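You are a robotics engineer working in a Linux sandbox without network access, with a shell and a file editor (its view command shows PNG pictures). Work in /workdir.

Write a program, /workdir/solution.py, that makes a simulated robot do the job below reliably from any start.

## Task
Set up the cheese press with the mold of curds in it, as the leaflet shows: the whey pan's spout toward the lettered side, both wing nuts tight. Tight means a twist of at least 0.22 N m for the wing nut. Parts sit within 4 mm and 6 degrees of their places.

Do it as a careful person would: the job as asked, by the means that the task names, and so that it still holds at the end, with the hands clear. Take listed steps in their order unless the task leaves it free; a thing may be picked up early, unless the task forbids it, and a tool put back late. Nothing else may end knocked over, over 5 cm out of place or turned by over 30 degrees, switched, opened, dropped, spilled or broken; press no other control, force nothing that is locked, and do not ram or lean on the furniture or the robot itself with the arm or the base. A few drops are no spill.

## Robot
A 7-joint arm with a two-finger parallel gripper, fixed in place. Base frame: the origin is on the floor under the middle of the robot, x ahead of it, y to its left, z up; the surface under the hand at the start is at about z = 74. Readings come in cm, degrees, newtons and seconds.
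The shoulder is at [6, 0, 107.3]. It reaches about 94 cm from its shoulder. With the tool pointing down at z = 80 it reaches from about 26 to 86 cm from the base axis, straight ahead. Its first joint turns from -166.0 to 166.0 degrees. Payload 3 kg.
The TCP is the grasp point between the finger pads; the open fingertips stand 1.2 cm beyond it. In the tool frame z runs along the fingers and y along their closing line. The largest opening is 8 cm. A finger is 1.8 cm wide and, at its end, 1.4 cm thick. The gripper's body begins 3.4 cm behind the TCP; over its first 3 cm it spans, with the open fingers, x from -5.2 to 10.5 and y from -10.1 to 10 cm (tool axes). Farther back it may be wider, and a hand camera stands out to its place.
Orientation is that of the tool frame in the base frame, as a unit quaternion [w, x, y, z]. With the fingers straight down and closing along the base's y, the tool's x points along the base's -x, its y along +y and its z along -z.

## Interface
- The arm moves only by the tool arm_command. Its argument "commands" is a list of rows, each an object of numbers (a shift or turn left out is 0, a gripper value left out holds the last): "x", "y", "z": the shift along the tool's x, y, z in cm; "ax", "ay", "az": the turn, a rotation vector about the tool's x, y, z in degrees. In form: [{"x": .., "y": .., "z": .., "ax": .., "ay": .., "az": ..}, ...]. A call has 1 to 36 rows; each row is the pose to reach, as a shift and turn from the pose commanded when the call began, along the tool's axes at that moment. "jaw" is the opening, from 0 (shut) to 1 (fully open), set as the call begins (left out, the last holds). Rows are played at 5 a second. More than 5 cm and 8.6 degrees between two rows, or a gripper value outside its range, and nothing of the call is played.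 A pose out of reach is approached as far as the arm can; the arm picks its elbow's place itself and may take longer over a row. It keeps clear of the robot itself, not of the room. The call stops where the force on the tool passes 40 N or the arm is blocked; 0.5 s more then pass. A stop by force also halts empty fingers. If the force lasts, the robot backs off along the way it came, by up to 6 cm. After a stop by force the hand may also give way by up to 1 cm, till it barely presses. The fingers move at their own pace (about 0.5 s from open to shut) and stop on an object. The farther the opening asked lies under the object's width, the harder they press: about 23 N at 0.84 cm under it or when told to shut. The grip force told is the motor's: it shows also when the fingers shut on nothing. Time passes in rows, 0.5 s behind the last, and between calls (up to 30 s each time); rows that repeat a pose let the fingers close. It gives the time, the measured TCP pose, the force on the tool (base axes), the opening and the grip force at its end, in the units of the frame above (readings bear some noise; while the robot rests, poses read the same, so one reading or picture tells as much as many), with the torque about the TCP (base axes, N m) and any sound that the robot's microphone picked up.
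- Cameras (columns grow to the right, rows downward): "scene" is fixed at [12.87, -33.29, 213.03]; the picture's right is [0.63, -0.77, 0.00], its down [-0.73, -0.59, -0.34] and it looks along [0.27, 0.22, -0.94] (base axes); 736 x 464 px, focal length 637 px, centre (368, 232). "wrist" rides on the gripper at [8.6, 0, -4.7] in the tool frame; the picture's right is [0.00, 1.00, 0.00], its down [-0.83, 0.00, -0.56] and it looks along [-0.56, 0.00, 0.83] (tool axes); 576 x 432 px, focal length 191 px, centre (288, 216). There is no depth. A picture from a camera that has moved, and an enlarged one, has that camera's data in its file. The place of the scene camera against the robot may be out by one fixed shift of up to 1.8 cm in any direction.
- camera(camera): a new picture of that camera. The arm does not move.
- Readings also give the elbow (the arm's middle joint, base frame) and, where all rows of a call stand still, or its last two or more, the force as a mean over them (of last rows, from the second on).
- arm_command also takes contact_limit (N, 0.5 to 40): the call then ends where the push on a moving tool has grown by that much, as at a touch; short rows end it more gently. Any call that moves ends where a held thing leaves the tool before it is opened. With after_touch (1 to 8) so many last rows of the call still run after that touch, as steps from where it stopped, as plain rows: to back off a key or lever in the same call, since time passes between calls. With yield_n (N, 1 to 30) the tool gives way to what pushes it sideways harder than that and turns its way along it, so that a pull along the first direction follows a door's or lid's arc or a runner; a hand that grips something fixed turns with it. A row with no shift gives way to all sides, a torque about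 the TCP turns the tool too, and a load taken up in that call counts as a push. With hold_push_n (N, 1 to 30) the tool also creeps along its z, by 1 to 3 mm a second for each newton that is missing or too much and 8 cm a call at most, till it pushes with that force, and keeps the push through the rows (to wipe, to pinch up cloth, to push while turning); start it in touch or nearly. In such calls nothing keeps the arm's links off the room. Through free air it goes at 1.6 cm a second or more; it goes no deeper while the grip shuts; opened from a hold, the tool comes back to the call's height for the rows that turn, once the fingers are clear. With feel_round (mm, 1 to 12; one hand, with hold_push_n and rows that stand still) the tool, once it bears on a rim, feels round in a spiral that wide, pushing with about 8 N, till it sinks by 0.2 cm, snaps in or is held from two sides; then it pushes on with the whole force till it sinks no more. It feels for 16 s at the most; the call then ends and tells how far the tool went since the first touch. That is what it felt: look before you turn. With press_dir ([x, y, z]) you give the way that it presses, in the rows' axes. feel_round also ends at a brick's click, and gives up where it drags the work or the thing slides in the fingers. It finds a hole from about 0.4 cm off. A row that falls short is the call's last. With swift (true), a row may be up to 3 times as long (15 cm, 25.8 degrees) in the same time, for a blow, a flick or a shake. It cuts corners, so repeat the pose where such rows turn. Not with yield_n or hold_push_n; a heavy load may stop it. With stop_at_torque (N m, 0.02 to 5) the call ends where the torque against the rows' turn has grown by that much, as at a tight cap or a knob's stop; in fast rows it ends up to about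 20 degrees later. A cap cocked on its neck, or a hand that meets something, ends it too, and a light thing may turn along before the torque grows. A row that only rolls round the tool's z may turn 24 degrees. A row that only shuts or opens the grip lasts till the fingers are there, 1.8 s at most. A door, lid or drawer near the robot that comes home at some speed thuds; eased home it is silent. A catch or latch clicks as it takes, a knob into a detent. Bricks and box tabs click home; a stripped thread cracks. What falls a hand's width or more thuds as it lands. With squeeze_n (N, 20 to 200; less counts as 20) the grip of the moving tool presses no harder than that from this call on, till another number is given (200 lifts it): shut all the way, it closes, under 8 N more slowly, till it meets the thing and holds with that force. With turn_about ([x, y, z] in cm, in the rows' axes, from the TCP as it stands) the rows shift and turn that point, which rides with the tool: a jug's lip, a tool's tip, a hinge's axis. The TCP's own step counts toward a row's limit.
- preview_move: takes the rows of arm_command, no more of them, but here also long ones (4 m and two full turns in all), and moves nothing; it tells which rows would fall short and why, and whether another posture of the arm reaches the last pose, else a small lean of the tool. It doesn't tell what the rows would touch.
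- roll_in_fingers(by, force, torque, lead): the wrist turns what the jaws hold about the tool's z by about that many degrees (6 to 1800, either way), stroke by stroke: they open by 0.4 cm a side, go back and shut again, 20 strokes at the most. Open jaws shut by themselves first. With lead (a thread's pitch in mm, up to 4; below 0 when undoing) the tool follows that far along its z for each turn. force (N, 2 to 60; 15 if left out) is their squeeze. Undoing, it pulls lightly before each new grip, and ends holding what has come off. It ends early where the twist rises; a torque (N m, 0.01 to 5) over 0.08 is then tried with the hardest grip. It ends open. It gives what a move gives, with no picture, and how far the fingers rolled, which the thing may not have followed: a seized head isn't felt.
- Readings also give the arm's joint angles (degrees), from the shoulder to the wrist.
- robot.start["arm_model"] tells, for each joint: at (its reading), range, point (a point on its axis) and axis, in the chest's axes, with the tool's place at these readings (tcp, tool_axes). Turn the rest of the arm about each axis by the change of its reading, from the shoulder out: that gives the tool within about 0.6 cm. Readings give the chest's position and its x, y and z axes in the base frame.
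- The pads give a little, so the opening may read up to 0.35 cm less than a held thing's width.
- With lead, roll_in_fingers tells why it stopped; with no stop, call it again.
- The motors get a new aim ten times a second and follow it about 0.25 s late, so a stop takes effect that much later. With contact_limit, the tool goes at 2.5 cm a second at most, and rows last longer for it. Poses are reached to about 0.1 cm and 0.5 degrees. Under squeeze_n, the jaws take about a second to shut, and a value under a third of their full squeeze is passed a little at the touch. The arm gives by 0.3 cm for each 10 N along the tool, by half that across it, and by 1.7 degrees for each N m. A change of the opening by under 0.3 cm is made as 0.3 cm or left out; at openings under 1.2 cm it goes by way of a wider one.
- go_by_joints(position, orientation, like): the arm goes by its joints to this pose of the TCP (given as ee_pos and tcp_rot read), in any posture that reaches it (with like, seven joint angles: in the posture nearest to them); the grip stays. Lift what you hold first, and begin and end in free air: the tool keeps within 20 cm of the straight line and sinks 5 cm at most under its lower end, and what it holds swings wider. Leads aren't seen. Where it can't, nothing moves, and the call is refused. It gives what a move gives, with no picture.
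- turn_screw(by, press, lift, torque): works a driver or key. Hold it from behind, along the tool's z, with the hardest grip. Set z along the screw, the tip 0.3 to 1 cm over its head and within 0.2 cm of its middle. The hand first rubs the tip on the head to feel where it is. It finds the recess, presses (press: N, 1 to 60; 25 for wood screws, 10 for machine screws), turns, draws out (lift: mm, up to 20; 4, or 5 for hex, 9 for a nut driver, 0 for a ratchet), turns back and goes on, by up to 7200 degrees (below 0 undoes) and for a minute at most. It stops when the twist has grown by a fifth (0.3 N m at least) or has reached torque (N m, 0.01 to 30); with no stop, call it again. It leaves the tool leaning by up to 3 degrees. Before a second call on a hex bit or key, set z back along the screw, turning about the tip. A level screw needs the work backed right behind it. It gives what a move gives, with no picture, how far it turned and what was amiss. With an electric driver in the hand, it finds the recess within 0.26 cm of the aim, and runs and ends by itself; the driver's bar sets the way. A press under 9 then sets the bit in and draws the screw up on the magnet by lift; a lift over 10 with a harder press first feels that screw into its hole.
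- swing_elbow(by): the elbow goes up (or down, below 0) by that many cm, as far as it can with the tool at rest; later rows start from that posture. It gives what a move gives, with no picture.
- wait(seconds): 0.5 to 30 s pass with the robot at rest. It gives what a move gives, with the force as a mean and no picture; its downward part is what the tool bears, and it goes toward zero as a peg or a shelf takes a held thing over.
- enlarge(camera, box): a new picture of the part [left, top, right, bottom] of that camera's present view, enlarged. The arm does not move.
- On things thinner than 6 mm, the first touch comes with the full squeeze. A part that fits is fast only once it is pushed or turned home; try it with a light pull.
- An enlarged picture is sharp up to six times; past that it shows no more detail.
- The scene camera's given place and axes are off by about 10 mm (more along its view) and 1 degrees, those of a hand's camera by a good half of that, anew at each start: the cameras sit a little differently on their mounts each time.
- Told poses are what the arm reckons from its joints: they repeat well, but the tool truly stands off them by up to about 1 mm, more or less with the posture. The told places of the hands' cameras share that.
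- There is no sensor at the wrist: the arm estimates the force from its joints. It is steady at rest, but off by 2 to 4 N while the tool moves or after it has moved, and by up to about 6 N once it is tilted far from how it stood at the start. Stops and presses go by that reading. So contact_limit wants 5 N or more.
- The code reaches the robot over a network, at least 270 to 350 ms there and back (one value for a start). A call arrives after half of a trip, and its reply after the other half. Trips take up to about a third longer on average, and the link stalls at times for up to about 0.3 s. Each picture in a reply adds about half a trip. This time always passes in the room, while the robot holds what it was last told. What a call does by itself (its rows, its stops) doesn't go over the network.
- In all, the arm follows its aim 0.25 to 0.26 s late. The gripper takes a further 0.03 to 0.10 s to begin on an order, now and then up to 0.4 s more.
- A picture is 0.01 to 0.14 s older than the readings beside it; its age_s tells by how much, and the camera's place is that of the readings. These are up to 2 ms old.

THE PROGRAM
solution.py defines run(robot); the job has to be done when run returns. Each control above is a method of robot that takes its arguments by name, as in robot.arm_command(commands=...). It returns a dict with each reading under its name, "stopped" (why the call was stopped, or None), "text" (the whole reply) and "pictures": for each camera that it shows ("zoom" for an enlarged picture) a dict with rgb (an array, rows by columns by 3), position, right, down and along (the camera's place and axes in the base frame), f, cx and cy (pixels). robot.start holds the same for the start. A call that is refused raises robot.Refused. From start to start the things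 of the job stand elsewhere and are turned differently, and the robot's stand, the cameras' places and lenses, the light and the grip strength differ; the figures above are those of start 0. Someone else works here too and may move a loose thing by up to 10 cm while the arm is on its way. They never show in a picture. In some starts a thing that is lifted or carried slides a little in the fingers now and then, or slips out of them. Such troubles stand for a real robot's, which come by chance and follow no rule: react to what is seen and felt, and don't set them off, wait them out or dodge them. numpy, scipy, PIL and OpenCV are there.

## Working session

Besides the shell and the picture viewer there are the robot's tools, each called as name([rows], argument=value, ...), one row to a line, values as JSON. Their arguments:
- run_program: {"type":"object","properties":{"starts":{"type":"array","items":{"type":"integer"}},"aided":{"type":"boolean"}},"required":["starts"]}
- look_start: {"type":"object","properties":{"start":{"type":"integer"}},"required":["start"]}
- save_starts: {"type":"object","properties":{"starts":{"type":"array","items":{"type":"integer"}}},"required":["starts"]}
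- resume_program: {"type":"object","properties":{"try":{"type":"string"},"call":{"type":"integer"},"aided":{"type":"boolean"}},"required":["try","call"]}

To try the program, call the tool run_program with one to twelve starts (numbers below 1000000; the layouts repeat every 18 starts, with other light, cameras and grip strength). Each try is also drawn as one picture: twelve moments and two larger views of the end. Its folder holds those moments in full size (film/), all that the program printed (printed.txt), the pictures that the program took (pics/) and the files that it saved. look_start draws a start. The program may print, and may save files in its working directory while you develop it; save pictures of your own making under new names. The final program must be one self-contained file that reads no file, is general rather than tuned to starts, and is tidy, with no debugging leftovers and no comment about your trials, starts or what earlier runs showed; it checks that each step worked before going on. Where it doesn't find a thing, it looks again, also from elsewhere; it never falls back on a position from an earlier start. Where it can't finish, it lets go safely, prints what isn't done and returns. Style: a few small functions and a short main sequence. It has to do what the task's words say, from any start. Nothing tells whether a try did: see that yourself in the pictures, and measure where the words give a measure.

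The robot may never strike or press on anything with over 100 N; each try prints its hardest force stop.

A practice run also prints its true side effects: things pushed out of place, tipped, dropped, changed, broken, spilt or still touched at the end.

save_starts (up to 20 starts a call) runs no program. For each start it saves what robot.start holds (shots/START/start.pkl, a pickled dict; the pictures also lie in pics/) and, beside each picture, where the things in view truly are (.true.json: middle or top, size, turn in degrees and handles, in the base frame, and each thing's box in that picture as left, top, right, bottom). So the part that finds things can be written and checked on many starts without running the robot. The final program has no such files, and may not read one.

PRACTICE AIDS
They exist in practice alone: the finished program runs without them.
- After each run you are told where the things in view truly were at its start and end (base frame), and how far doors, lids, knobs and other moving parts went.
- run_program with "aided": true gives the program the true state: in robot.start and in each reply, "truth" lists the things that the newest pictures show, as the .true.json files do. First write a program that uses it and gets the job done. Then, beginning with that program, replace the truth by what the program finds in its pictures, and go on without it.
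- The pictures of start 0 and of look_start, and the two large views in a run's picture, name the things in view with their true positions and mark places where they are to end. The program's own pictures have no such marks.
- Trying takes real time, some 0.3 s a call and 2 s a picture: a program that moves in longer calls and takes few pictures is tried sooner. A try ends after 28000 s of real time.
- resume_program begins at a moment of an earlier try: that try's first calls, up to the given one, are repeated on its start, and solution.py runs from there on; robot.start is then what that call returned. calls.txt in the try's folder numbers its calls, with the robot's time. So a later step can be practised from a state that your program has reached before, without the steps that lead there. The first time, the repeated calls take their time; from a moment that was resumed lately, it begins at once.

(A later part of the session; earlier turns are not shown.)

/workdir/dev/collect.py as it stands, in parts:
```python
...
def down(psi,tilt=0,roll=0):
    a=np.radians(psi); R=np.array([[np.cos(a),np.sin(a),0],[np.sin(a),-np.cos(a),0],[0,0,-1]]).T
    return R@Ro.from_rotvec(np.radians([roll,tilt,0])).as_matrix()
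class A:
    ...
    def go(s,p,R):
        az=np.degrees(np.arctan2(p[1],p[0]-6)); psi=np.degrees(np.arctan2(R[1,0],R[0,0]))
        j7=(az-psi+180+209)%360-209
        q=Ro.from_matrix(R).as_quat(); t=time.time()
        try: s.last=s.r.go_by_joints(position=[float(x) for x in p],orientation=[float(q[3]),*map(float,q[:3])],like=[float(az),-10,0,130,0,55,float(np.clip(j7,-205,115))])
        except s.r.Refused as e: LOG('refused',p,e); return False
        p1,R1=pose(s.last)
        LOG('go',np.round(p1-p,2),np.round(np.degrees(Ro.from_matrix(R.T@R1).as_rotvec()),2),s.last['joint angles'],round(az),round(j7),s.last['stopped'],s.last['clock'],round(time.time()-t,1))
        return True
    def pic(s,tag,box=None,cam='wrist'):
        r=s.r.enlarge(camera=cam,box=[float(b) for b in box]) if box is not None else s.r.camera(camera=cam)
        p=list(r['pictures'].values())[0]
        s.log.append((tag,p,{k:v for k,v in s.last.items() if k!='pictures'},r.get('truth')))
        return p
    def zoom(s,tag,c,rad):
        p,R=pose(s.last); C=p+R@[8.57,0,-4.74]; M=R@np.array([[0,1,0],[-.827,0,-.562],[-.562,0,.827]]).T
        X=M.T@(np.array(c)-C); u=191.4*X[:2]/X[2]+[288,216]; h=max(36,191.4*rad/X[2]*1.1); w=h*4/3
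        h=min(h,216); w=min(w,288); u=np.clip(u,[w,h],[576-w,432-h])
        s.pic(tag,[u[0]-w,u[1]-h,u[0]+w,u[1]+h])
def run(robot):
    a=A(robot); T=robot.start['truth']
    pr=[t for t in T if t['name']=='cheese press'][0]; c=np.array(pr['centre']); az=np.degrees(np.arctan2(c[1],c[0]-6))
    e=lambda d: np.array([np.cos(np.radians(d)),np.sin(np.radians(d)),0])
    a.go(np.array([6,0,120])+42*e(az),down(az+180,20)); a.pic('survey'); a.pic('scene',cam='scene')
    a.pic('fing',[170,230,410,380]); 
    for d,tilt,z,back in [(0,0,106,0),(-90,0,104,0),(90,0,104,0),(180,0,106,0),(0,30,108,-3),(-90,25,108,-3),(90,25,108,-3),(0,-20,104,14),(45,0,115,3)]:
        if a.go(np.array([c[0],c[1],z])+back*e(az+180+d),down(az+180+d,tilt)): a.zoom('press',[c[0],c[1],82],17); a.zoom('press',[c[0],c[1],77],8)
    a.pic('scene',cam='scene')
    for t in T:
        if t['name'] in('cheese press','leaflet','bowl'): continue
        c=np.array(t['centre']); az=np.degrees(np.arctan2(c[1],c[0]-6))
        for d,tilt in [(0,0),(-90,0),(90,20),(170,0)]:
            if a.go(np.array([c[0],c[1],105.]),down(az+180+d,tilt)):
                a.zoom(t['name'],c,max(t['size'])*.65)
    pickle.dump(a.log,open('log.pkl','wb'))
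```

View /workdir/dev/a.png

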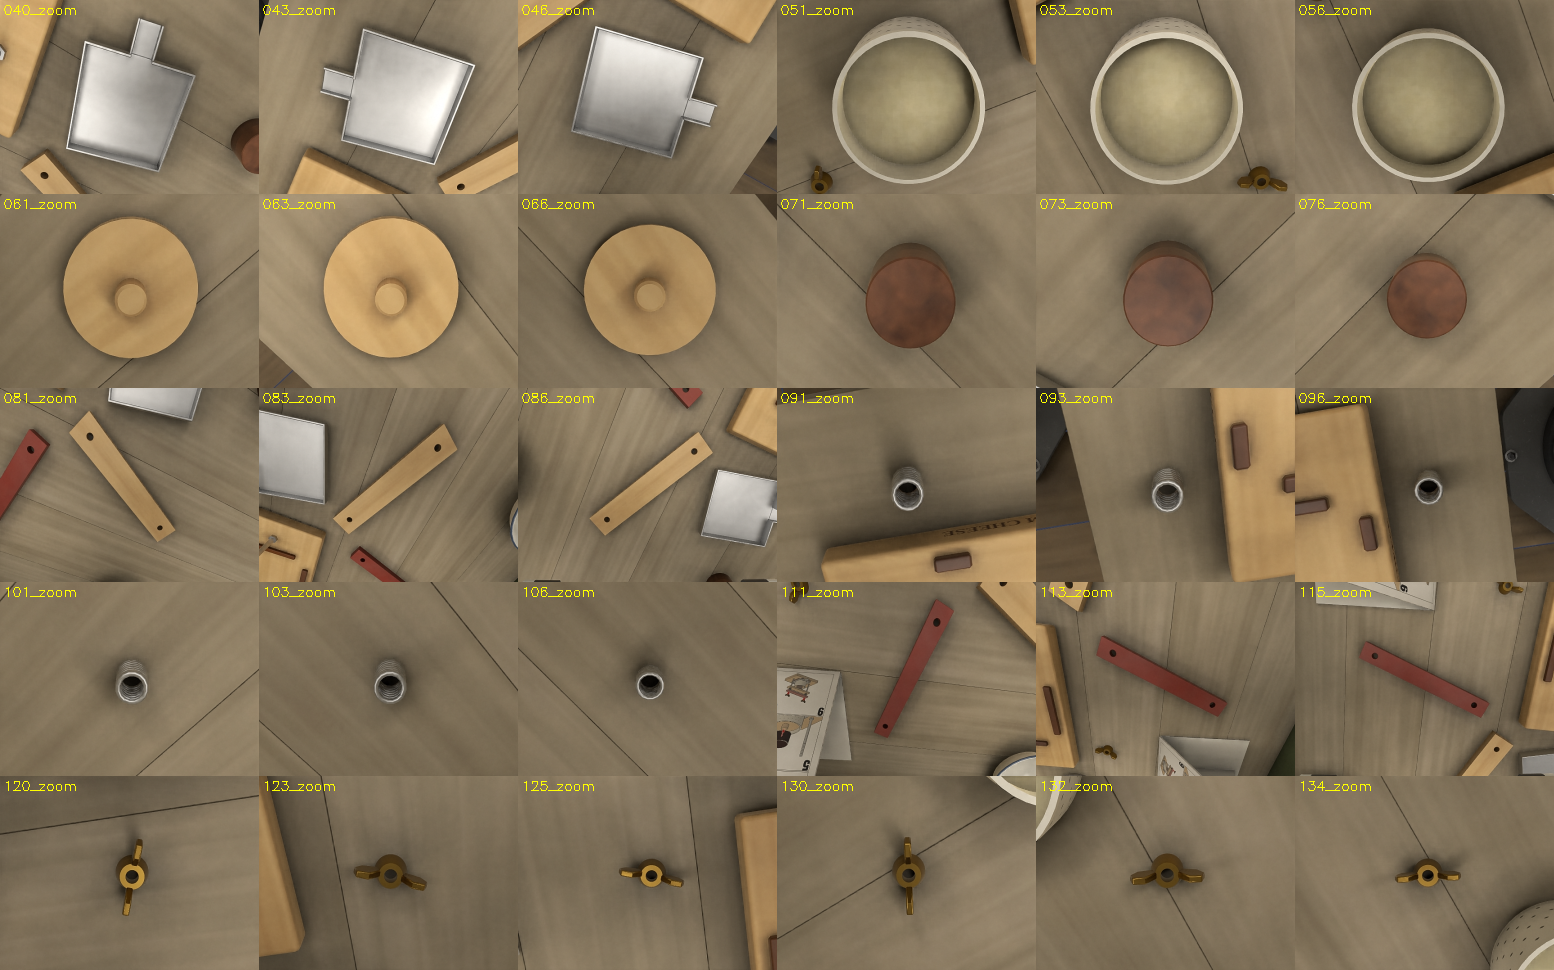

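```bash
mkdir -p /workdir/dev/src; cd /workdir/dev; cat > src/10_geometry.py <<'E'
import itertools
from dataclasses import dataclass

import cv2
import numpy as np
from scipy.optimize import least_squares
from scipy.spatial import ConvexHull
from scipy.spatial.transform import Rotation

# ---------------------------------------------------------------- poses (4 x 4, cm, degrees)


def pose(x=0.0, y=0.0, z=0.0, rx=0.0, ry=0.0, rz=0.0):
    """A shift and a rotation vector as a pose."""
    t = np.eye(4)
    t[:3, :3] = Rotation.from_rotvec([rx, ry, rz], degrees=True).as_matrix()
    t[:3, 3] = x, y, z
    return t


def unpose(t):
    return np.r_[t[:3, 3], Rotation.from_matrix(t[:3, :3]).as_rotvec(degrees=True)]


def inv(t):
    return np.linalg.inv(t)


def apply(t, points):
    return np.asarray(points, float) @ t[:3, :3].T + t[:3, 3]


def unit(v):
    return v / (np.linalg.norm(v, axis=-1, keepdims=True) + 1e-12)


def heading(v):
    return np.degrees(np.arctan2(v[1], v[0]))


def wrap(angle, period=360):
    return (angle + period / 2) % period - period / 2


# ---------------------------------------------------------------- shapes


def hull(points):
    """Vertices and outward triangles of a convex solid."""
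    points = np.array(points, float)
    solid = ConvexHull(points)
    faces = solid.simplices.copy()
    a, b, c = points[faces].transpose(1, 0, 2)
    flipped = np.sum(np.cross(b - a, c - a) * solid.equations[:, :3], axis=1) < 0
    faces[flipped] = faces[flipped, ::-1]
    return points, faces


def block(xs, ys, zs, chamfer=0.0):
    corners = np.array(list(itertools.product(xs, ys, zs)), float)
    inward = chamfer * np.sign(corners.mean(axis=0) - corners)
    return hull(np.vstack([corners + inward * keep for keep in 1 - np.eye(3)]) if chamfer else corners)


def lathe(profile, sides=40, x=0.0):
    """A (radius, z) profile, outside going up, turned round the z axis; four sides make it square."""
    turn = (np.arange(sides) + 0.5) * 2 * np.pi / sides
    grow = 2 ** 0.5 if sides == 4 else 1
    points = [(x + grow * r * np.cos(a), grow * r * np.sin(a), z) for r, z in profile for a in turn]
    faces = []
    for ring, k in itertools.product(range(0, len(points) - sides, sides), range(sides)):
        a, b = ring + k, ring + (k + 1) % sides
        faces += [(a, b, b + sides), (a, b + sides, a + sides)]
    return np.array(points), np.array(faces)


class Shape:
    """A triangle mesh that knows which of its edges can show in a picture."""

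    def __init__(self, *pieces):
        starts = np.cumsum([0] + [len(points) for points, _ in pieces])
        self.points = np.vstack([points for points, _ in pieces])
        faces = np.vstack([faces + start for (_, faces), start in zip(pieces, starts)])
        a, b, c = self.points[faces].transpose(1, 0, 2)
        normals = np.cross(b - a, c - a)
        real = np.linalg.norm(normals, axis=1) > 1e-9
        self.faces, normals = faces[real], unit(normals[real])
        sides = {}
        for face, normal in zip(self.faces, normals):
            for edge in itertools.combinations(sorted(face), 2):
                sides.setdefault(edge, []).append(normal)
        sides = {edge: n for edge, n in sides.items() if len(n) == 2 and n[0] @ n[1] < 0.9999}
        self.edges, self.normals = np.array(list(sides)), np.array(list(sides.values()))
        self.sharp = np.sum(self.normals[:, 0] * self.normals[:, 1], axis=1) < 0.5
        self.low, self.high = self.points.min(axis=0), self.points.max(axis=0)

    def outline(self, eye):
        """The end points' indices of the contours and creases that face an eye."""
        facing = np.einsum('eij,ej->ei', self.normals, eye - self.points[self.edges[:, 0]]) > 0
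        return self.edges[(facing[:, 0] != facing[:, 1]) | (self.sharp & facing.all(axis=1))]

    def hides(self, eye, points):
        """Which of the points the shape hides from an eye."""
        a, b, c = (self.points[self.faces] - eye).transpose(1, 0, 2)
        volume = np.sum(a * np.cross(b, c), axis=1)
        a, b, c, volume = (v[volume < 0] for v in (a, b, c, volume))
        rays = points - eye
        rays = rays - 0.08 * unit(rays)
        u, v, w = (rays @ np.cross(p, q).T for p, q in ((a, b), (b, c), (c, a)))
        return ((u <= 0) & (v <= 0) & (w <= 0) & (u + v + w < volume)).any(axis=1)
E
cat > meas.py <<'E'
import pickle, sys
exec(open('/workdir/dev/src/10_geometry.py').read())
np.set_printoptions(precision=3,suppress=True,linewidth=170)
MOUNT=np.eye(4); a_=np.radians(34.2); MOUNT[:3,:3]=np.array([[0,1,0],[-np.cos(a_),0,-np.sin(a_)],[-np.sin(a_),0,np.cos(a_)]]).T; MOUNT[:3,3]=8.57,0,-4.74
class V:
    def __init__(s,p,d=None):
        s.rgb=p['rgb']; s.f=p['f']; s.c=np.array([p['cx'],p['cy']])-.5
        T=np.eye(4); T[:3,:3]=Rotation.from_matrix(np.array([p['right'],p['down'],p['along']]).T).as_matrix(); T[:3,3]=p['position']; s.told=T; s.T=T
        s.img=cv2.GaussianBlur(s.rgb.astype(np.float32),(0,0),0.8)
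        if d:
            q=d['tcp_rot']; s.tool=np.eye(4); s.tool[:3,:3]=Rotation.from_quat([*q[1:],q[0]]).as_matrix(); s.tool[:3,3]=d['ee_pos']; s.d=d
    def px(s,P): return s.f*P[...,:2]/P[...,2:]+s.c
def samples(v,shape,Tco,step=4,others=()):
    eye=inv(Tco)[:3,3]; E=shape.outline(eye); P=apply(Tco,shape.points)
    E=E[(P[E,2]>1).all(1)]
    L=np.minimum(np.linalg.norm(v.px(P[E[:,0]])-v.px(P[E[:,1]]),axis=1),1500); cs=np.cumsum(L); t=np.arange(step/2,cs[-1],step); i=np.searchsorted(cs,t); fr=((cs[i]-t)/L[i])[:,None]; E=E[i]
    X=shape.points[E[:,0]]*fr+shape.points[E[:,1]]*(1-fr); u=v.px(apply(Tco,X)); tg=unit(v.px(P[E[:,0]])-v.px(P[E[:,1]])); n=tg[:,::-1]*[1,-1]
    h,w=v.rgb.shape[:2]; ok=(u>3).all(1)&(u<[w-4,h-4]).all(1); ok&=~shape.hides(eye,X)
    return E[ok],fr[ok],u[ok],n[ok]
def match(v,u,n,reach):
    s=np.arange(-reach-1.5,reach+1.6,.5); t=n[:,::-1]*[1,-1]
    pr=0
    for k in(-1.5,0,1.5):
        g=((u+k*t)[:,None]+s[None,:,None]*n[:,None]).astype(np.float32); pr=pr+cv2.remap(v.img,g[...,0],g[...,1],cv2.INTER_CUBIC,borderMode=cv2.BORDER_REPLICATE)/3
    g=np.linalg.norm(pr[:,2:]-pr[:,:-2],axis=2); s=s[1:-1]
    pk=(g[:,1:-1]>=g[:,2:])&(g[:,1:-1]>=g[:,:-2]); sc=pk*g[:,1:-1]*np.exp(-(s[1:-1]/reach)**2)
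    j=sc.argmax(1)+1; r=np.arange(len(u)); a,b,c=g[r,j-1],g[r,j],g[r,j+1]
    return s[j]+.25*(a-c)/(a-2*b+c-1e-6), np.where(sc.max(1)>0,b,0)
def overlay(v,u,n=None,d=None,sc=1):
    im=cv2.resize(v.rgb[:,:,::-1],None,fx=sc,fy=sc,interpolation=cv2.INTER_CUBIC).copy()
    for k,p in enumerate(u):
        q=np.round((p+.5)*sc-.5).astype(int); cv2.circle(im,tuple(q),0 if sc==1 else 1,(0,255,0) if d is None or abs(d[k])<1 else (0,0,255),-1)
    return im
def ba(views,build,dims,free,T0,corr0=np.zeros(6),fitcam=False,perview=None,reaches=(20,12,8,5,3,2,2),usetool=False,sig=(1,1,0,0,0,1),pv0=None):
    """dims: dict, free: names"""
    dims=dict(dims); x=np.r_[np.zeros(6),corr0,[dims[k] for k in free],np.zeros(6*len(views)) if pv0 is None else pv0.ravel()]; nf=len(free)
    act=np.r_[np.array(sig)>0,[fitcam]*6,[True]*nf,[perview is not None]*(6*len(views))].astype(bool)
    def unpack(x):
        sh=build(**{**dims,**dict(zip(free,x[12:12+nf]))}); To=T0@pose(*x[:6]); pv=x[12+nf:].reshape(-1,6)
        return sh,[inv((v.tool@MOUNT if usetool else v.told)@pose(*pv[k])@pose(*x[6:12]))@To for k,v in enumerate(views)]
    for reach in reaches:
        sh,Ts=unpack(x); sh=Shape(*sh); M=[]
        for v,T in zip(views,Ts):
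            E,fr,u,n=samples(v,sh,T); d,g=match(v,u,n,reach); ok=g>4; M.append((E[ok],fr[ok],(u+n*d[:,None])[ok],n[ok],np.sqrt(np.minimum(g[ok]/25,1))))
        x1=x.copy(); cache={}
        def res(y,full=False):
            x1[act]=y; key=tuple(x1[12:12+nf])
            if key not in cache: cache[key]=np.vstack([p for p,_ in build(**{**dims,**dict(zip(free,key))})])
            P=cache[key]; To=T0@pose(*x1[:6]); pv=x1[12+nf:].reshape(-1,6); C=pose(*x1[6:12]); R=[]
            for k,(v,(E,fr,u,n,w)) in enumerate(zip(views,M)):
                T=inv((v.tool@MOUNT if usetool else v.told)@pose(*pv[k])@C)@To
                R.append(np.sum((v.px(apply(T,P[E[:,0]]*fr+P[E[:,1]]*(1-fr)))-u)*n,1)*(1 if full else w))
            if full: return R
            c=reach/4; r=np.concatenate(R); r=np.sign(r)*c*np.sqrt(np.log1p((r/c)**2))
            return np.r_[r,(x1[12:12+nf]-[dims[k] for k in free])/.3,(pv/np.repeat(perview,3)).ravel() if perview else []]
        y=least_squares(res,x[act],method='lm',max_nfev=6*(act.sum()+1)).x; R=res(y,True); x=x1.copy()
    sh,Ts=unpack(x)
    print('med|r|',np.array([np.median(abs(r)) for r in R]))
    print('pose',unpose(T0@pose(*x[:6])),'cam',x[6:12]); print({k:round(float(a),3) for k,a in zip(free,x[12:12+nf])})
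    ims=[]; sh=Shape(*sh)
    for v,T in zip(views,Ts):
        E,fr,u,n=samples(v,sh,T); d,g=match(v,u,n,3); ims.append(overlay(v,u,n,np.where(g>4,d,9)))
    return T0@pose(*x[:6]),x[6:12],{**dims,**dict(zip(free,x[12:12+nf]))},x[12+nf:].reshape(-1,6),ims
def press(L=13,W=8.2,H=3,ch=.2,cx=6.75,cw=.45,cl=4.2,chh=.7,cc=.15,by=6.75,bl=4.2,fx=4,fl=1.1,rx=9.5,rr=.4,top=23.1,tc=.08,hr=.75,hh=.7,rx2=None):
    P=[block((-L,L),(-W,W),(0,H),ch),block((-bl,bl),(by-cw,by+cw),(H,H+chh),cc)]
    for s in(-1,1):
        P+=[block((s*cx-cw,s*cx+cw),(-cl,cl),(H,H+chh),cc),block((s*fx-fl,s*fx+fl),(-by-cw,-by+cw),(H,H+chh),cc),
            lathe([(rr,H+hh),(rr,top-tc),(rr-tc,top),(0,top)],24,s*rx),lathe([(hr,H),(hr,H+hh),(0,H+hh)],6,s*rx)]
    return P
def load(f):
    return [(tag,V(p,d),t) for tag,p,d,t in pickle.load(open(f,'rb'))]
def sheet(ims,cols,f='/workdir/dev/a.png',sc=1):
    ims=list(ims)
    while len(ims)%cols: ims.append(ims[0]*0)
    im=np.vstack([np.hstack(ims[i:i+cols]) for i in range(0,len(ims),cols)]); cv2.imwrite(f,im if sc==1 else cv2.resize(im,None,fx=sc,fy=sc,interpolation=cv2.INTER_AREA))
E
cat > m1.py <<'E'
exec(open('/workdir/dev/meas.py').read())
import inspect
L=load('/workdir/runs/007_start4/log.pkl'); vs=[v for t,v,_ in L if t=='press']
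d={k:p.default for k,p in inspect.signature(press).parameters.items()}
T0=pose(36.8,33,74,0,0,-44)
T,c,d1,pv,ims=ba(vs[::2],press,d,[],T0,fitcam=True,reaches=(12,8,5))
T,c,d1,pv,ims=ba(vs[::2],press,d,['L','W','H','cx','cl','by','bl','fx','fl','rx'],T,c,fitcam=True,reaches=(8,5,4))
T,c,d1,pv,ims=ba(vs,press,d1,[k for k in d if k!='rx2'],T,c,fitcam=True,reaches=(6,4,3,3))
pickle.dump((T,c,d1),open('press.pkl','wb'))
sheet([ims[i] for i in(0,1,2,9,14,15)],3,sc=.9)
E
time python3 m1.py
```

```text
med|r| [1.251 1.002 0.999 1.411 0.736 1.332 1.124 0.737 1.019]
pose [ 36.787  33.032  74.      0.      0.    -44.332] cam [-0.011 -0.305  0.024 -0.037 -0.264  0.285]
{}
med|r| [0.583 0.493 0.481 0.496 0.449 0.484 0.556 0.417 0.421]
pose [ 36.724  32.966  74.      0.      0.    -44.434] cam [ 0.009 -0.21  -0.174 -0.121 -0.306  0.308]
{'L': 12.905, 'W': 8.005, 'H': 3.463, 'cx': 6.795, 'cl': 4.482, 'by': 6.865, 'bl': 4.502, 'fx': 4.242, 'fl': 1.225, 'rx': 9.493}
med|r| [0.398 0.822 0.272 0.278 0.36  0.321 0.38  0.317 0.412 0.413 0.375 0.236 0.351 0.205 0.166 0.292 0.294 0.432]
pose [ 36.743  32.99   74.      0.      0.    -44.503] cam [ 0.021 -0.184 -0.194 -0.087 -0.336  0.35 ]
{'L': 12.931, 'W': 8.045, 'H': 3.386, 'ch': 0.183, 'cx': 6.79, 'cw': 0.471, 'cl': 4.538, 'chh': 0.848, 'cc': 0.163, 'by': 6.89, 'bl': 4.479, 'fx': 4.246, 'fl': 1.216, 'rx': 9.529, 'rr': 0.394, 'top': 23.091, 'tc': 0.229, 'hr': 0.76, 'hh': 0.538}
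real	0m18.233s
user	0m18.162s
sys	0m0.875s
```

View /workdir/dev/a.png

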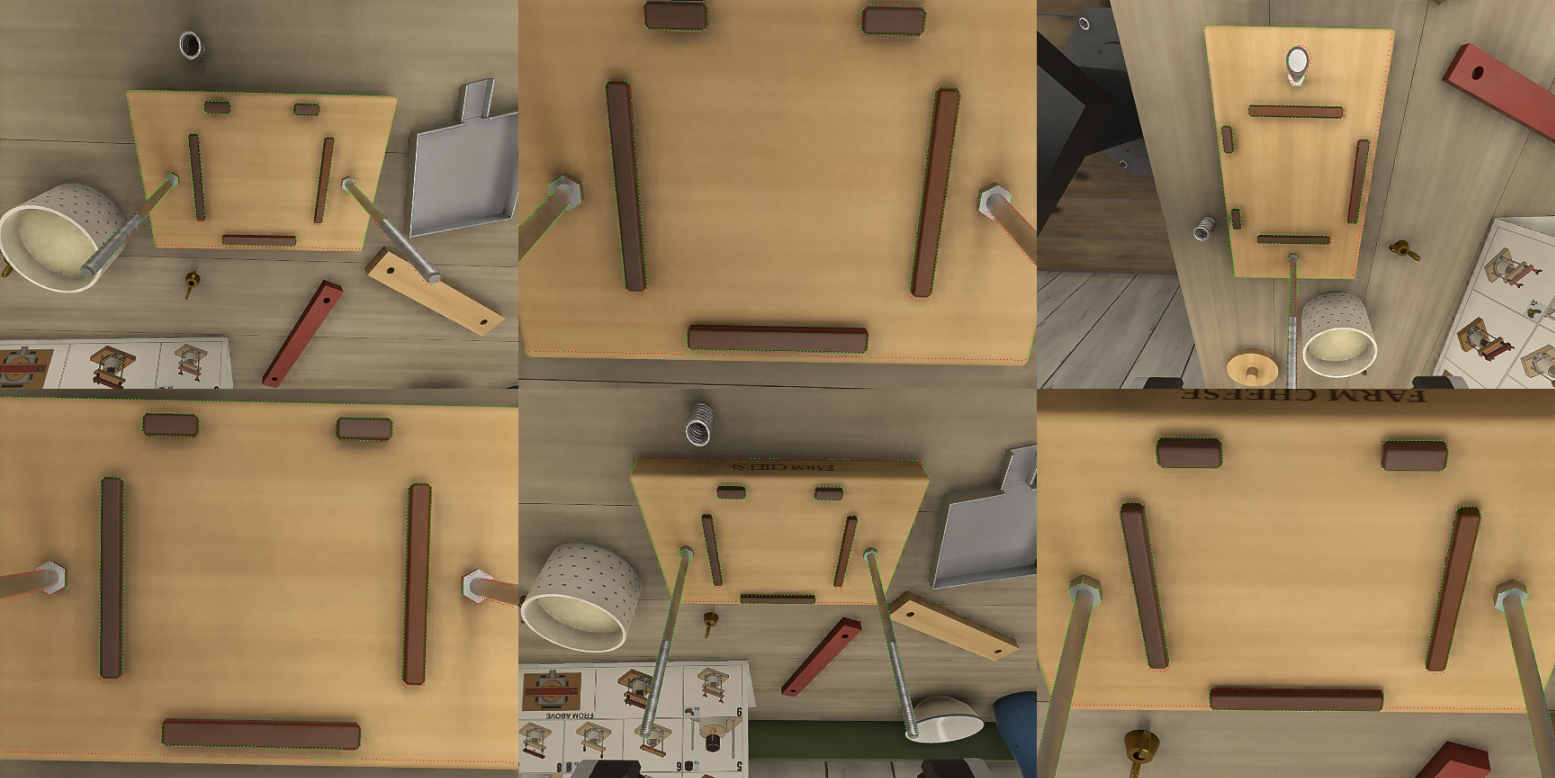

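```bash
cd /workdir/dev; python3 - <<'E'
s=open('meas.py').read()
i=s.index('def press('); j=s.index('def load(')
s=s[:i]+'''def press(L=13,W=8.0,W2=8.5,H=3.4,ch=.2,cx=6.8,cw=.48,cl=4.5,cl2=4.5,chh=.8,cc=.15,by=6.85,by2=6.85,bl=4.5,fx=4.25,fl=1.22,rx=9.5,rr=.4,top=23.1,tc=.15,hr=.76,hh=.6):
    P=[block((-L,L),(-W,W2),(0,H),ch),block((-bl,bl),(by-cw,by+cw),(H,H+chh),cc)]
    for s in(-1,1):
        P+=[block((s*cx-cw,s*cx+cw),(-cl,cl2),(H,H+chh),cc),block((s*fx-fl,s*fx+fl),(-by2-cw,-by2+cw),(H,H+chh),cc),
            lathe([(rr,H+hh),(rr,top-tc),(rr-tc,top),(0,top)],24,s*rx),lathe([(hr,H),(hr,H+hh),(0,H+hh)],6,s*rx)]
    return P
import inspect
def defaults(f): return {k:p.default for k,p in inspect.signature(f).parameters.items()}
'''+s[j:]
open('meas.py','w').write(s)
E
cat > m1.py <<'E'
exec(open('/workdir/dev/meas.py').read())
L=load('/workdir/runs/007_start4/log.pkl'); vs=[v for t,v,_ in L if t=='press']
d=defaults(press); T,c,_=pickle.load(open('press.pkl','rb'))[:3]
T=T@pose(0,-.05)
T,c,d1,pv,ims=ba(vs,press,d,list(d),T,c,fitcam=True,reaches=(8,6,4,3,3))
pickle.dump((T,c,d1),open('press2.pkl','wb'))
print('tool'); ba(vs,press,d1,[],T,c,fitcam=True,reaches=(8,6,4,3,3),usetool=True)
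print('perview');T,c,d1,pv,ims=ba(vs,press,d1,list(d),T,c,fitcam=True,reaches=(3,3),perview=(.01,.02)); print(pv)
E
time python3 m1.py
```

```text
med|r| [0.27  0.498 0.167 0.218 0.218 0.175 0.155 0.278 0.198 0.23  0.194 0.213 0.208 0.223 0.172 0.319 0.176 0.201]
pose [ 36.686  32.931  74.      0.      0.    -44.503] cam [ 0.011 -0.195 -0.187 -0.09  -0.324  0.368]
{'L': 12.936, 'W': 7.965, 'W2': 8.455, 'H': 3.37, 'ch': 0.189, 'cx': 6.792, 'cw': 0.471, 'cl': 4.468, 'cl2': 4.462, 'chh': 0.838, 'cc': 0.161, 'by': 6.984, 'by2': 6.799, 'bl': 4.477, 'fx': 4.247, 'fl': 1.217, 'rx': 9.499, 'rr': 0.395, 'top': 23.109, 'tc': 0.236, 'hr': 0.753, 'hh': 0.643}
tool
med|r| [0.46  1.016 0.2   0.359 0.262 0.356 0.335 0.537 0.382 0.71  0.347 0.408 0.274 0.512 0.232 0.713 0.213 0.504]
pose [ 36.624  32.829  74.      0.      0.    -44.272] cam [ 0.017 -0.249 -0.2   -0.208 -0.274  0.197]
{}
perview
med|r| [0.149 0.185 0.157 0.136 0.214 0.128 0.142 0.144 0.161 0.135 0.195 0.156 0.196 0.144 0.138 0.171 0.134 0.17 ]
pose [ 36.687  32.931  74.      0.      0.    -44.419] cam [-0.017 -0.16  -0.216 -0.03  -0.265  0.296]
{'L': 12.973, 'W': 7.989, 'W2': 8.479, 'H': 3.344, 'ch': 0.24, 'cx': 6.803, 'cw': 0.474, 'cl': 4.479, 'cl2': 4.474, 'chh': 0.82, 'cc': 0.165, 'by': 7.0, 'by2': 6.812, 'bl': 4.484, 'fx': 4.255, 'fl': 1.221, 'rx': 9.515, 'rr': 0.397, 'top': 23.124, 'tc': 0.234, 'hr': 0.756, 'hh': 0.625}
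[[-0.006 -0.001  0.002 -0.002 -0.013 -0.017]
 [-0.007 -0.001  0.007  0.016 -0.014 -0.016]
 [ 0.006 -0.001 -0.005 -0.003  0.015  0.008]
 [ 0.007  0.004  0.004 -0.005  0.015  0.01 ]
 [ 0.003  0.003  0.007 -0.006  0.002  0.   ]
 [ 0.004  0.003  0.002 -0.     0.008  0.002]
 [ 0.    -0.003  0.001  0.001  0.008  0.011]
 [ 0.004 -0.004 -0.003  0.017  0.014  0.002]
 [-0.004 -0.003 -0.002  0.005 -0.007  0.008]
 [-0.005 -0.003  0.006  0.004 -0.011  0.002]
 [-0.002  0.001 -0.006 -0.007 -0.006  0.004]
 [-0.003  0.007  0.004 -0.019 -0.01   0.002]
 [-0.006 -0.001 -0.006  0.003 -0.011 -0.003]
 [-0.006  0.006 -0.003 -0.016 -0.013 -0.007]
 [ 0.005 -0.01  -0.009  0.023  0.007 -0.007]
 [ 0.006 -0.006 -0.008  0.02   0.008 -0.009]
 [ 0.003  0.005  0.002 -0.016  0.008  0.002]
 [ 0.001  0.003  0.007 -0.015  0.     0.009]]
real	0m18.323s
user	0m18.939s
sys	0m0.923s
```

```bash
cd /workdir/dev; cat > m2.py <<'E'
exec(open('/workdir/dev/meas.py').read())
L=load('/workdir/runs/007_start4/log.pkl'); Tp,c,_=pickle.load(open('press2.pkl','rb'))[:3]
def pan(a=6.1,b=6.1,t=.2,h=2,fl=.2,sw=1.45,sl=9.4,sh=1.2):
    p,f=lathe([(a,0),(a,h),(a-t,h),(a-t,fl),(0,fl)],4); p=p.copy(); p[:,1]+=np.sign(p[:,1])*(b-a)
    return [(p,f),block((-sw,sw),(-sl,-b),(0,fl)),block((-sw,-sw+t),(-sl,-b),(0,sh)),block((sw-t,sw),(-sl,-b),(0,sh))]
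def mold(r=5.25,ri=4.9,h=8.2,cu=5.5): return [lathe([(r,0),(r,h),(ri,h),(ri,cu),(0,cu)],64)]
def foll(r=4.78,h=1.3,k=1.05,H=3.3,kc=.1): return [lathe([(r,0),(r,h),(k,h),(k,H-kc),(k-kc,H),(0,H)],64)]
def push(r=2.7,h=4.4,ch=.1): return [lathe([(r,0),(r,h-ch),(r-ch,h),(0,h)],48)]
def bar(L=11.8,w=2.1,h=1.8,hx=9.5,hr=.52): return [block((-L,L),(-w,w),(0,h))]+[lathe([(hr+.1,h),(hr,h),(hr,0)],24,s*hx) for s in(-1,1)]
def bar2(L=11.8,w=1.5,h=1.6,hx=9.5,hr=.52): return bar(L,w,h,hx,hr)
def spring(r=1.02,ri=.68,h=3.4,c=.1): return [lathe([(r,0),(r,h-c),(r-c,h),(ri+c,h),(ri,h-c),(ri,0)],32)]
def nut(r=1.1,r2=.8,h=1.2,hr=.42,t=.2,x1=1.55,z1=2.4,x2=2.2,z2=2.3,x3=2.4,z3=1.65,x4=2.1,z4=.9,x0=.7):
    w=[(x0,h),(x1,z1),(x2,z2),(x3,z3),(x4,z4),(.9,.45)]
    return [lathe([(r,0),(r2,h),(hr,h),(hr,0)],32)]+[hull([(s*x,y,z) for x,z in w for y in(-t,t)]) for s in(-1,1)]
if __name__=='__main__':
  out=[]; tr=L[0][2]; idx={}
  for name,fn in [('whey pan',pan),('cheese mold',mold),('follower disc',foll),('pusher block',push),('pressure bar',bar),('top bar',bar2),('press spring',spring),('wing nut',nut)]:
    vs=[v for t,v,_ in L if t==name][:4]; t=[t for t in tr if t['name']==name][0]; print('==',name,t['centre'],t['yaw'])
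    T=pose(*t['centre'][:2],74,0,0,t['yaw']); 
    if fn is pan: T=T@pose(0,1.65)
    sig=(1,1,0,0,0,fn in(pan,bar,bar2,nut)); d=defaults(fn)
    T,_,d,_,ims=ba(vs,fn,d,[],T,c,reaches=(8,5,4),sig=sig)
    T,_,d,_,ims=ba(vs,fn,d,list(d),T,c,reaches=(5,4,3,3),sig=sig); im=ims[0]
    if fn in(spring,nut): im=cv2.resize(im[144:288,192:384],(576,432),interpolation=cv2.INTER_NEAREST)
    out.append(im)
  sheet(out,4,sc=.66)
E
time python3 m2.py | grep -v '{}' | cut -c1-220
```

```text
== whey pan [18.7, 47.8, 75.0] -31.0
med|r| [1.405 0.842 1.209 1.039]
pose [ 19.574  49.259  74.      0.      0.    -31.575] cam [ 0.011 -0.195 -0.187 -0.09  -0.324  0.368]
med|r| [0.231 0.363 0.39  0.154]
pose [ 19.622  49.261  74.      0.      0.    -31.32 ] cam [ 0.011 -0.195 -0.187 -0.09  -0.324  0.368]
{'a': 6.027, 'b': 6.036, 't': 0.161, 'h': 1.947, 'fl': 0.203, 'sw': 1.33, 'sl': 9.309, 'sh': 1.22}
== cheese mold [57.5, 22.0, 78.1] -26.0
med|r| [0.854 0.464 0.458 0.657]
pose [ 57.512  22.099  74.      0.      0.    -26.   ] cam [ 0.011 -0.195 -0.187 -0.09  -0.324  0.368]
med|r| [0.567 0.119 0.327 0.768]
pose [ 57.511  22.102  74.      0.      0.    -26.   ] cam [ 0.011 -0.195 -0.187 -0.09  -0.324  0.368]
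{'r': 5.262, 'ri': 4.92, 'h': 8.137, 'cu': 5.376}
== follower disc [56.8, 3.0, 75.6] -53.0
med|r| [0.972 0.953 1.066 1.054]
pose [ 56.877   3.049  74.      0.      0.    -53.   ] cam [ 0.011 -0.195 -0.187 -0.09  -0.324  0.368]
med|r| [0.189 0.667 0.28  0.138]
pose [ 56.874   3.052  74.      0.      0.    -53.   ] cam [ 0.011 -0.195 -0.187 -0.09  -0.324  0.368]
{'r': 4.791, 'h': 1.467, 'k': 1.097, 'H': 3.005, 'kc': 0.395}
== pusher block [5.2, 57.0, 76.2] -135.0
med|r| [0.144 0.376 0.227 0.863]
pose [   5.191   57.113   74.      -0.      -0.    -135.   ] cam [ 0.011 -0.195 -0.187 -0.09  -0.324  0.368]
med|r| [0.194 0.162 0.339 0.66 ]
pose [   5.191   57.114   74.      -0.      -0.    -135.   ] cam [ 0.011 -0.195 -0.187 -0.09  -0.324  0.368]
{'r': 2.7, 'h': 4.387, 'ch': 0.113}
== pressure bar [29.2, 63.1, 74.9] -72.0
med|r| [0.429 0.234 0.322 0.389]
pose [ 29.232  63.185  74.      0.      0.    -72.403] cam [ 0.011 -0.195 -0.187 -0.09  -0.324  0.368]
med|r| [0.37  0.164 0.229 0.215]
pose [ 29.232  63.186  74.      0.      0.    -72.401] cam [ 0.011 -0.195 -0.187 -0.09  -0.324  0.368]
{'L': 11.789, 'w': 2.084, 'h': 1.735, 'hx': 9.506, 'hr': 0.511}
== top bar [50.2, 56.3, 74.8] -155.0
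med|r| [0.291 0.168 0.144 0.412]
pose [  50.202   56.421   74.      -0.      -0.    -155.51 ] cam [ 0.011 -0.195 -0.187 -0.09  -0.324  0.368]
med|r| [0.218 0.164 0.116 0.447]
pose [  50.199   56.418   74.      -0.      -0.    -155.501] cam [ 0.011 -0.195 -0.187 -0.09  -0.324  0.368]
{'L': 11.782, 'w': 1.493, 'h': 1.581, 'hx': 9.493, 'hr': 0.52}
== press spring [33.3, 20.2, 75.7] 168.0
med|r| [1.938 1.853 2.11  1.56 ]
pose [ 33.348  20.24   74.      0.      0.    168.   ] cam [ 0.011 -0.195 -0.187 -0.09  -0.324  0.368]
med|r| [0.773 0.502 0.362 0.617]
pose [ 33.325  20.268  74.      0.      0.    168.   ] cam [ 0.011 -0.195 -0.187 -0.09  -0.324  0.368]
{'r': 0.917, 'ri': 0.714, 'h': 3.409, 'c': 0.091}
== wing nut [54.0, 36.9, 75.2] -154.0
med|r| [0.6   0.583 0.543 0.866]
pose [  54.012   37.01    74.      -0.      -0.    -154.429] cam [ 0.011 -0.195 -0.187 -0.09  -0.324  0.368]
med|r| [0.273 0.413 0.255 0.232]
pose [  54.009   37.006   74.      -0.      -0.    -154.425] cam [ 0.011 -0.195 -0.187 -0.09  -0.324  0.368]
{'r': 1.112, 'r2': 0.804, 'h': 1.274, 'hr': 0.43, 't': 0.158, 'x1': 1.386, 'z1': 2.497, 'x2': 2.153, 'z2': 2.5, 'x3': 2.394, 'z3': 1.666, 'x4': 1.954, 'z4': 0.545, 'x0': 0.703}
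real	0m6.013s
user	0m5.986s
sys	0m0.308s
```

View /workdir/dev/a.png

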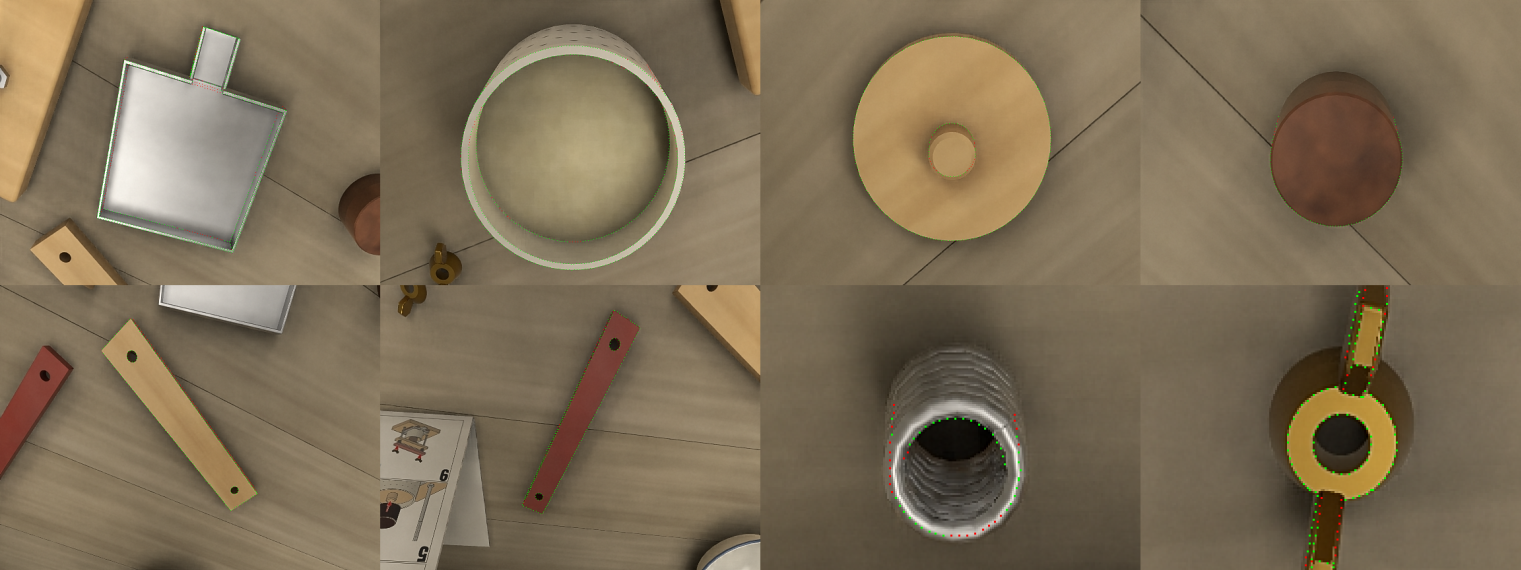

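```bash
cd /workdir/dev; cat > m3.py <<'E'
exec(open('/workdir/dev/meas.py').read())
L=load('/workdir/runs/006_start4/log.pkl')+load('/workdir/runs/007_start4/log.pkl'); Tp,c,_=pickle.load(open('press2.pkl','rb'))[:3]
# nominal mount from many poses
A=[];b=[];Rs=[]
for t,v,_ in L:
    R=v.tool[:3,:3]; A.append(np.c_[R,np.eye(3)]); b.append(v.told[:3,3]-v.tool[:3,3]); Rs.append(R.T@v.told[:3,:3])
x=np.linalg.lstsq(np.vstack(A),np.concatenate(b),rcond=None)[0]; print(x,np.std((np.vstack(A)@x-np.concatenate(b)).reshape(-1,3),0))
Rm=Rotation.from_matrix(Rs).mean(); print(Rm.as_matrix().T,np.degrees(np.arctan2(-Rm.as_matrix()[0,2],Rm.as_matrix()[2,2])),(Rm.inv()*Rotation.from_matrix(Rs)).as_rotvec(degrees=True).std(0))
vs=[v for t,v,_ in L if t=='fing']
def fing(w,x1=.9,x0=-.9,z1=1.2,z0=-1.1,p=.9,q=1.4):
    return [block((x0,x1),sorted((s*(w/2+a),s*(w/2+b))),(z0,z1)) for s in(-1,1) for a,b in((0,p),(p,q))]
ims=[]
for v in [vs[k] for k in (0,2,4,5)]:
    sh=Shape(*fing(v.d['grip_width'])); E,fr,u,n=samples(v,sh,inv(MOUNT@pose(*c)),step=3); im=overlay(v,u)
    ims.append(np.uint8(255*(im/255)**.7))
sheet(ims,2,sc=1.2)
E
python3 m3.py
```

```text
[ 9.095 -0.205 -4.803  0.265 -0.402  1.38 ] [1.096 3.505 8.952]
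[[-0.003  1.    -0.003]
 [-0.827 -0.004 -0.562]
 [-0.562  0.     0.827]] 34.18876712160298 [ 1.725  2.681 25.598]
```

View /workdir/dev/a.png

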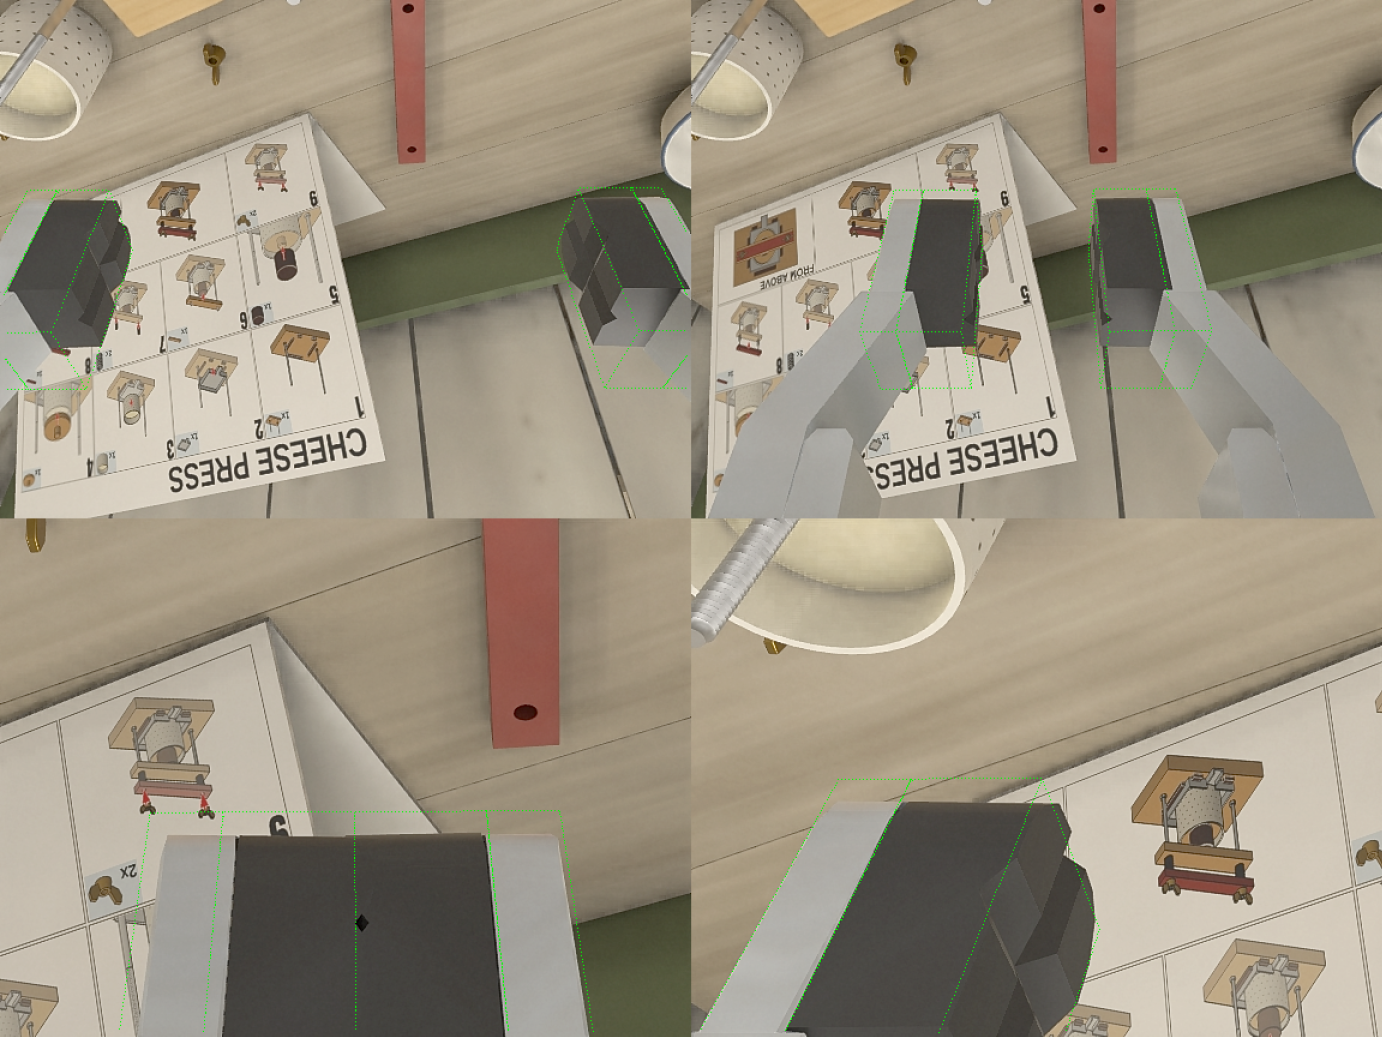

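```bash
cd /workdir; python3 - <<'E'
s=open('dev/collect.py').read()
s=s[:s.index('def run(robot):')]+'''
def run(robot):
    a=A(robot)
    for p,psi in [([15,48,100],270),([15,48,100],180),([15,48,88],270)][:2]:
        a.go(np.array(p,float),down(psi)); a.pic('hand',[230,0,510,210],cam='scene')
    a.go(np.array([2,46,83.]),down(270)); a.pic('hand',cam='scene')
    a.go(np.array([2,46,105.]),down(270))
    for jaw in (1,0.6,0.25):
        a.last=robot.arm_command(commands=[{}]*3,jaw=jaw); a.pic('fing',[170,200,410,380])
    a.last=robot.arm_command(commands=[{}]*3,jaw=1)
    T=robot.start['truth']
    pr=[t for t in T if t['name']=='cheese press'][0]; c=np.array(pr['centre']); az=np.degrees(np.arctan2(c[1],c[0]-6))
    e=lambda d: np.array([np.cos(np.radians(d)),np.sin(np.radians(d)),0])
    for d,tilt,z,back in [(0,0,106,0),(-90,0,104,0),(90,0,104,0),(180,0,106,0),(0,30,108,-3),(-90,25,108,-3),(90,25,108,-3),(45,0,115,3)]:
        if a.go(np.array([c[0],c[1],z])+back*e(az+180+d),down(az+180+d,tilt)): a.zoom('press',[c[0],c[1],82],17)
    for jaw in (1,0.6,0.25):
        a.last=robot.arm_command(commands=[{}]*3,jaw=jaw); a.pic('fing',[170,200,410,380])
    pickle.dump(a.log,open('log.pkl','wb'))
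'''
open('solution.py','w').write(s)
E
```

```text
(no output)
```

run_program(starts=[3], aided=true)

```text
start 3: the program ran to its end; ended at 57 s after 36 calls; force stops 0; side effects: none; picture: runs/008_start3/film.png
truly, at the start (base frame, cm): cheese press middle [22.3, 41.4, 85.5], turned -37.0 degrees; whey pan middle [7.9, 59.4, 75.0], turned -48.0 degrees; cheese mold middle [40.3, 24.9, 78.1], turned 115.0 degrees; follower disc middle [56.0, 16.5, 75.6], turned -11.0 degrees; pusher block middle [1.0, 73.4, 76.2], turned -33.0 degrees; pressure bar middle [12.1, 73.1, 74.9], turned -42.0 degrees; press spring middle [24.5, 60.4, 75.7], turned 139.0 degrees; press spring middle [38.0, 64.2, 75.7], turned 95.0 degrees; top bar middle [27.8, 77.8, 74.8], turned -48.0 degrees; wing nut middle [66.8, 21.4, 75.2], turned 25.0 degrees; wing nut middle [53.4, 36.6, 75.2], turned 126.0 degrees
truly, at the end (base frame, cm): cheese press middle [22.3, 41.4, 85.5], turned -37.0 degrees; whey pan middle [7.9, 59.4, 75.0], turned -48.0 degrees; cheese mold middle [40.3, 24.9, 78.1], turned 115.0 degrees; follower disc middle [56.0, 16.5, 75.6], turned -11.0 degrees; pusher block middle [1.0, 73.4, 76.2], turned -33.0 degrees; pressure bar middle [12.1, 73.1, 74.9], turned -42.0 degrees; press spring middle [24.5, 60.4, 75.7], turned 139.0 degrees; press spring middle [38.0, 64.2, 75.7], turned 95.0 degrees; top bar middle [27.8, 77.8, 74.8], turned -48.0 degrees; wing nut middle [53.4, 36.6, 75.2], turned 126.0 degrees
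```

```bash
cd /workdir/dev; cat > m4.py <<'E'
exec(open('/workdir/dev/meas.py').read())
L=load('/workdir/runs/008_start3/log.pkl'); ims=[]
for k,(t,v,_) in enumerate(L[:3]):
    im=v.rgb[:,:,::-1].copy(); T=inv(v.told)@v.tool
    # ortho of the plane through the tool axis
    g=np.mgrid[-34:4:.07,-14:22:.07]; P=np.zeros(g.shape[1:]+(3,)); P[...,2]=g[0]; P[...,0 if k!=1 else 1]=g[1]
    u=v.px(apply(T,P)).astype(np.float32); o=cv2.remap(im,u[...,0],u[...,1],cv2.INTER_CUBIC)
    for z in range(-32,4,2): cv2.line(o,(0,int((z+34)/.07)),(8,int((z+34)/.07)),(0,0,255),1); cv2.putText(o,str(z),(10,int((z+34)/.07)+4),0,.35,(0,0,255))
    for x in range(-12,22,2):
        for z in range(-32,4,2): cv2.circle(o,(int((x+14)/.07),int((z+34)/.07)),1,(0,255,0) if x and z else (0,0,255),-1)
        cv2.putText(o,str(x),(int((x+14)/.07)-5,10),0,.35,(0,0,255))
    ims.append(o); print(v.d['joint angles'])
sheet(ims,3)
E
python3 m4.py
```

```text
[74.8, -4.9, 4.5, 135.6, 0.5, 49.2, -11.0]
[68.7, -4.9, 10.6, 135.5, 1.3, 49.4, 78.6]
[126.6, 15.4, -28.7, 144.1, 18.2, 23.2, -8.1]
```

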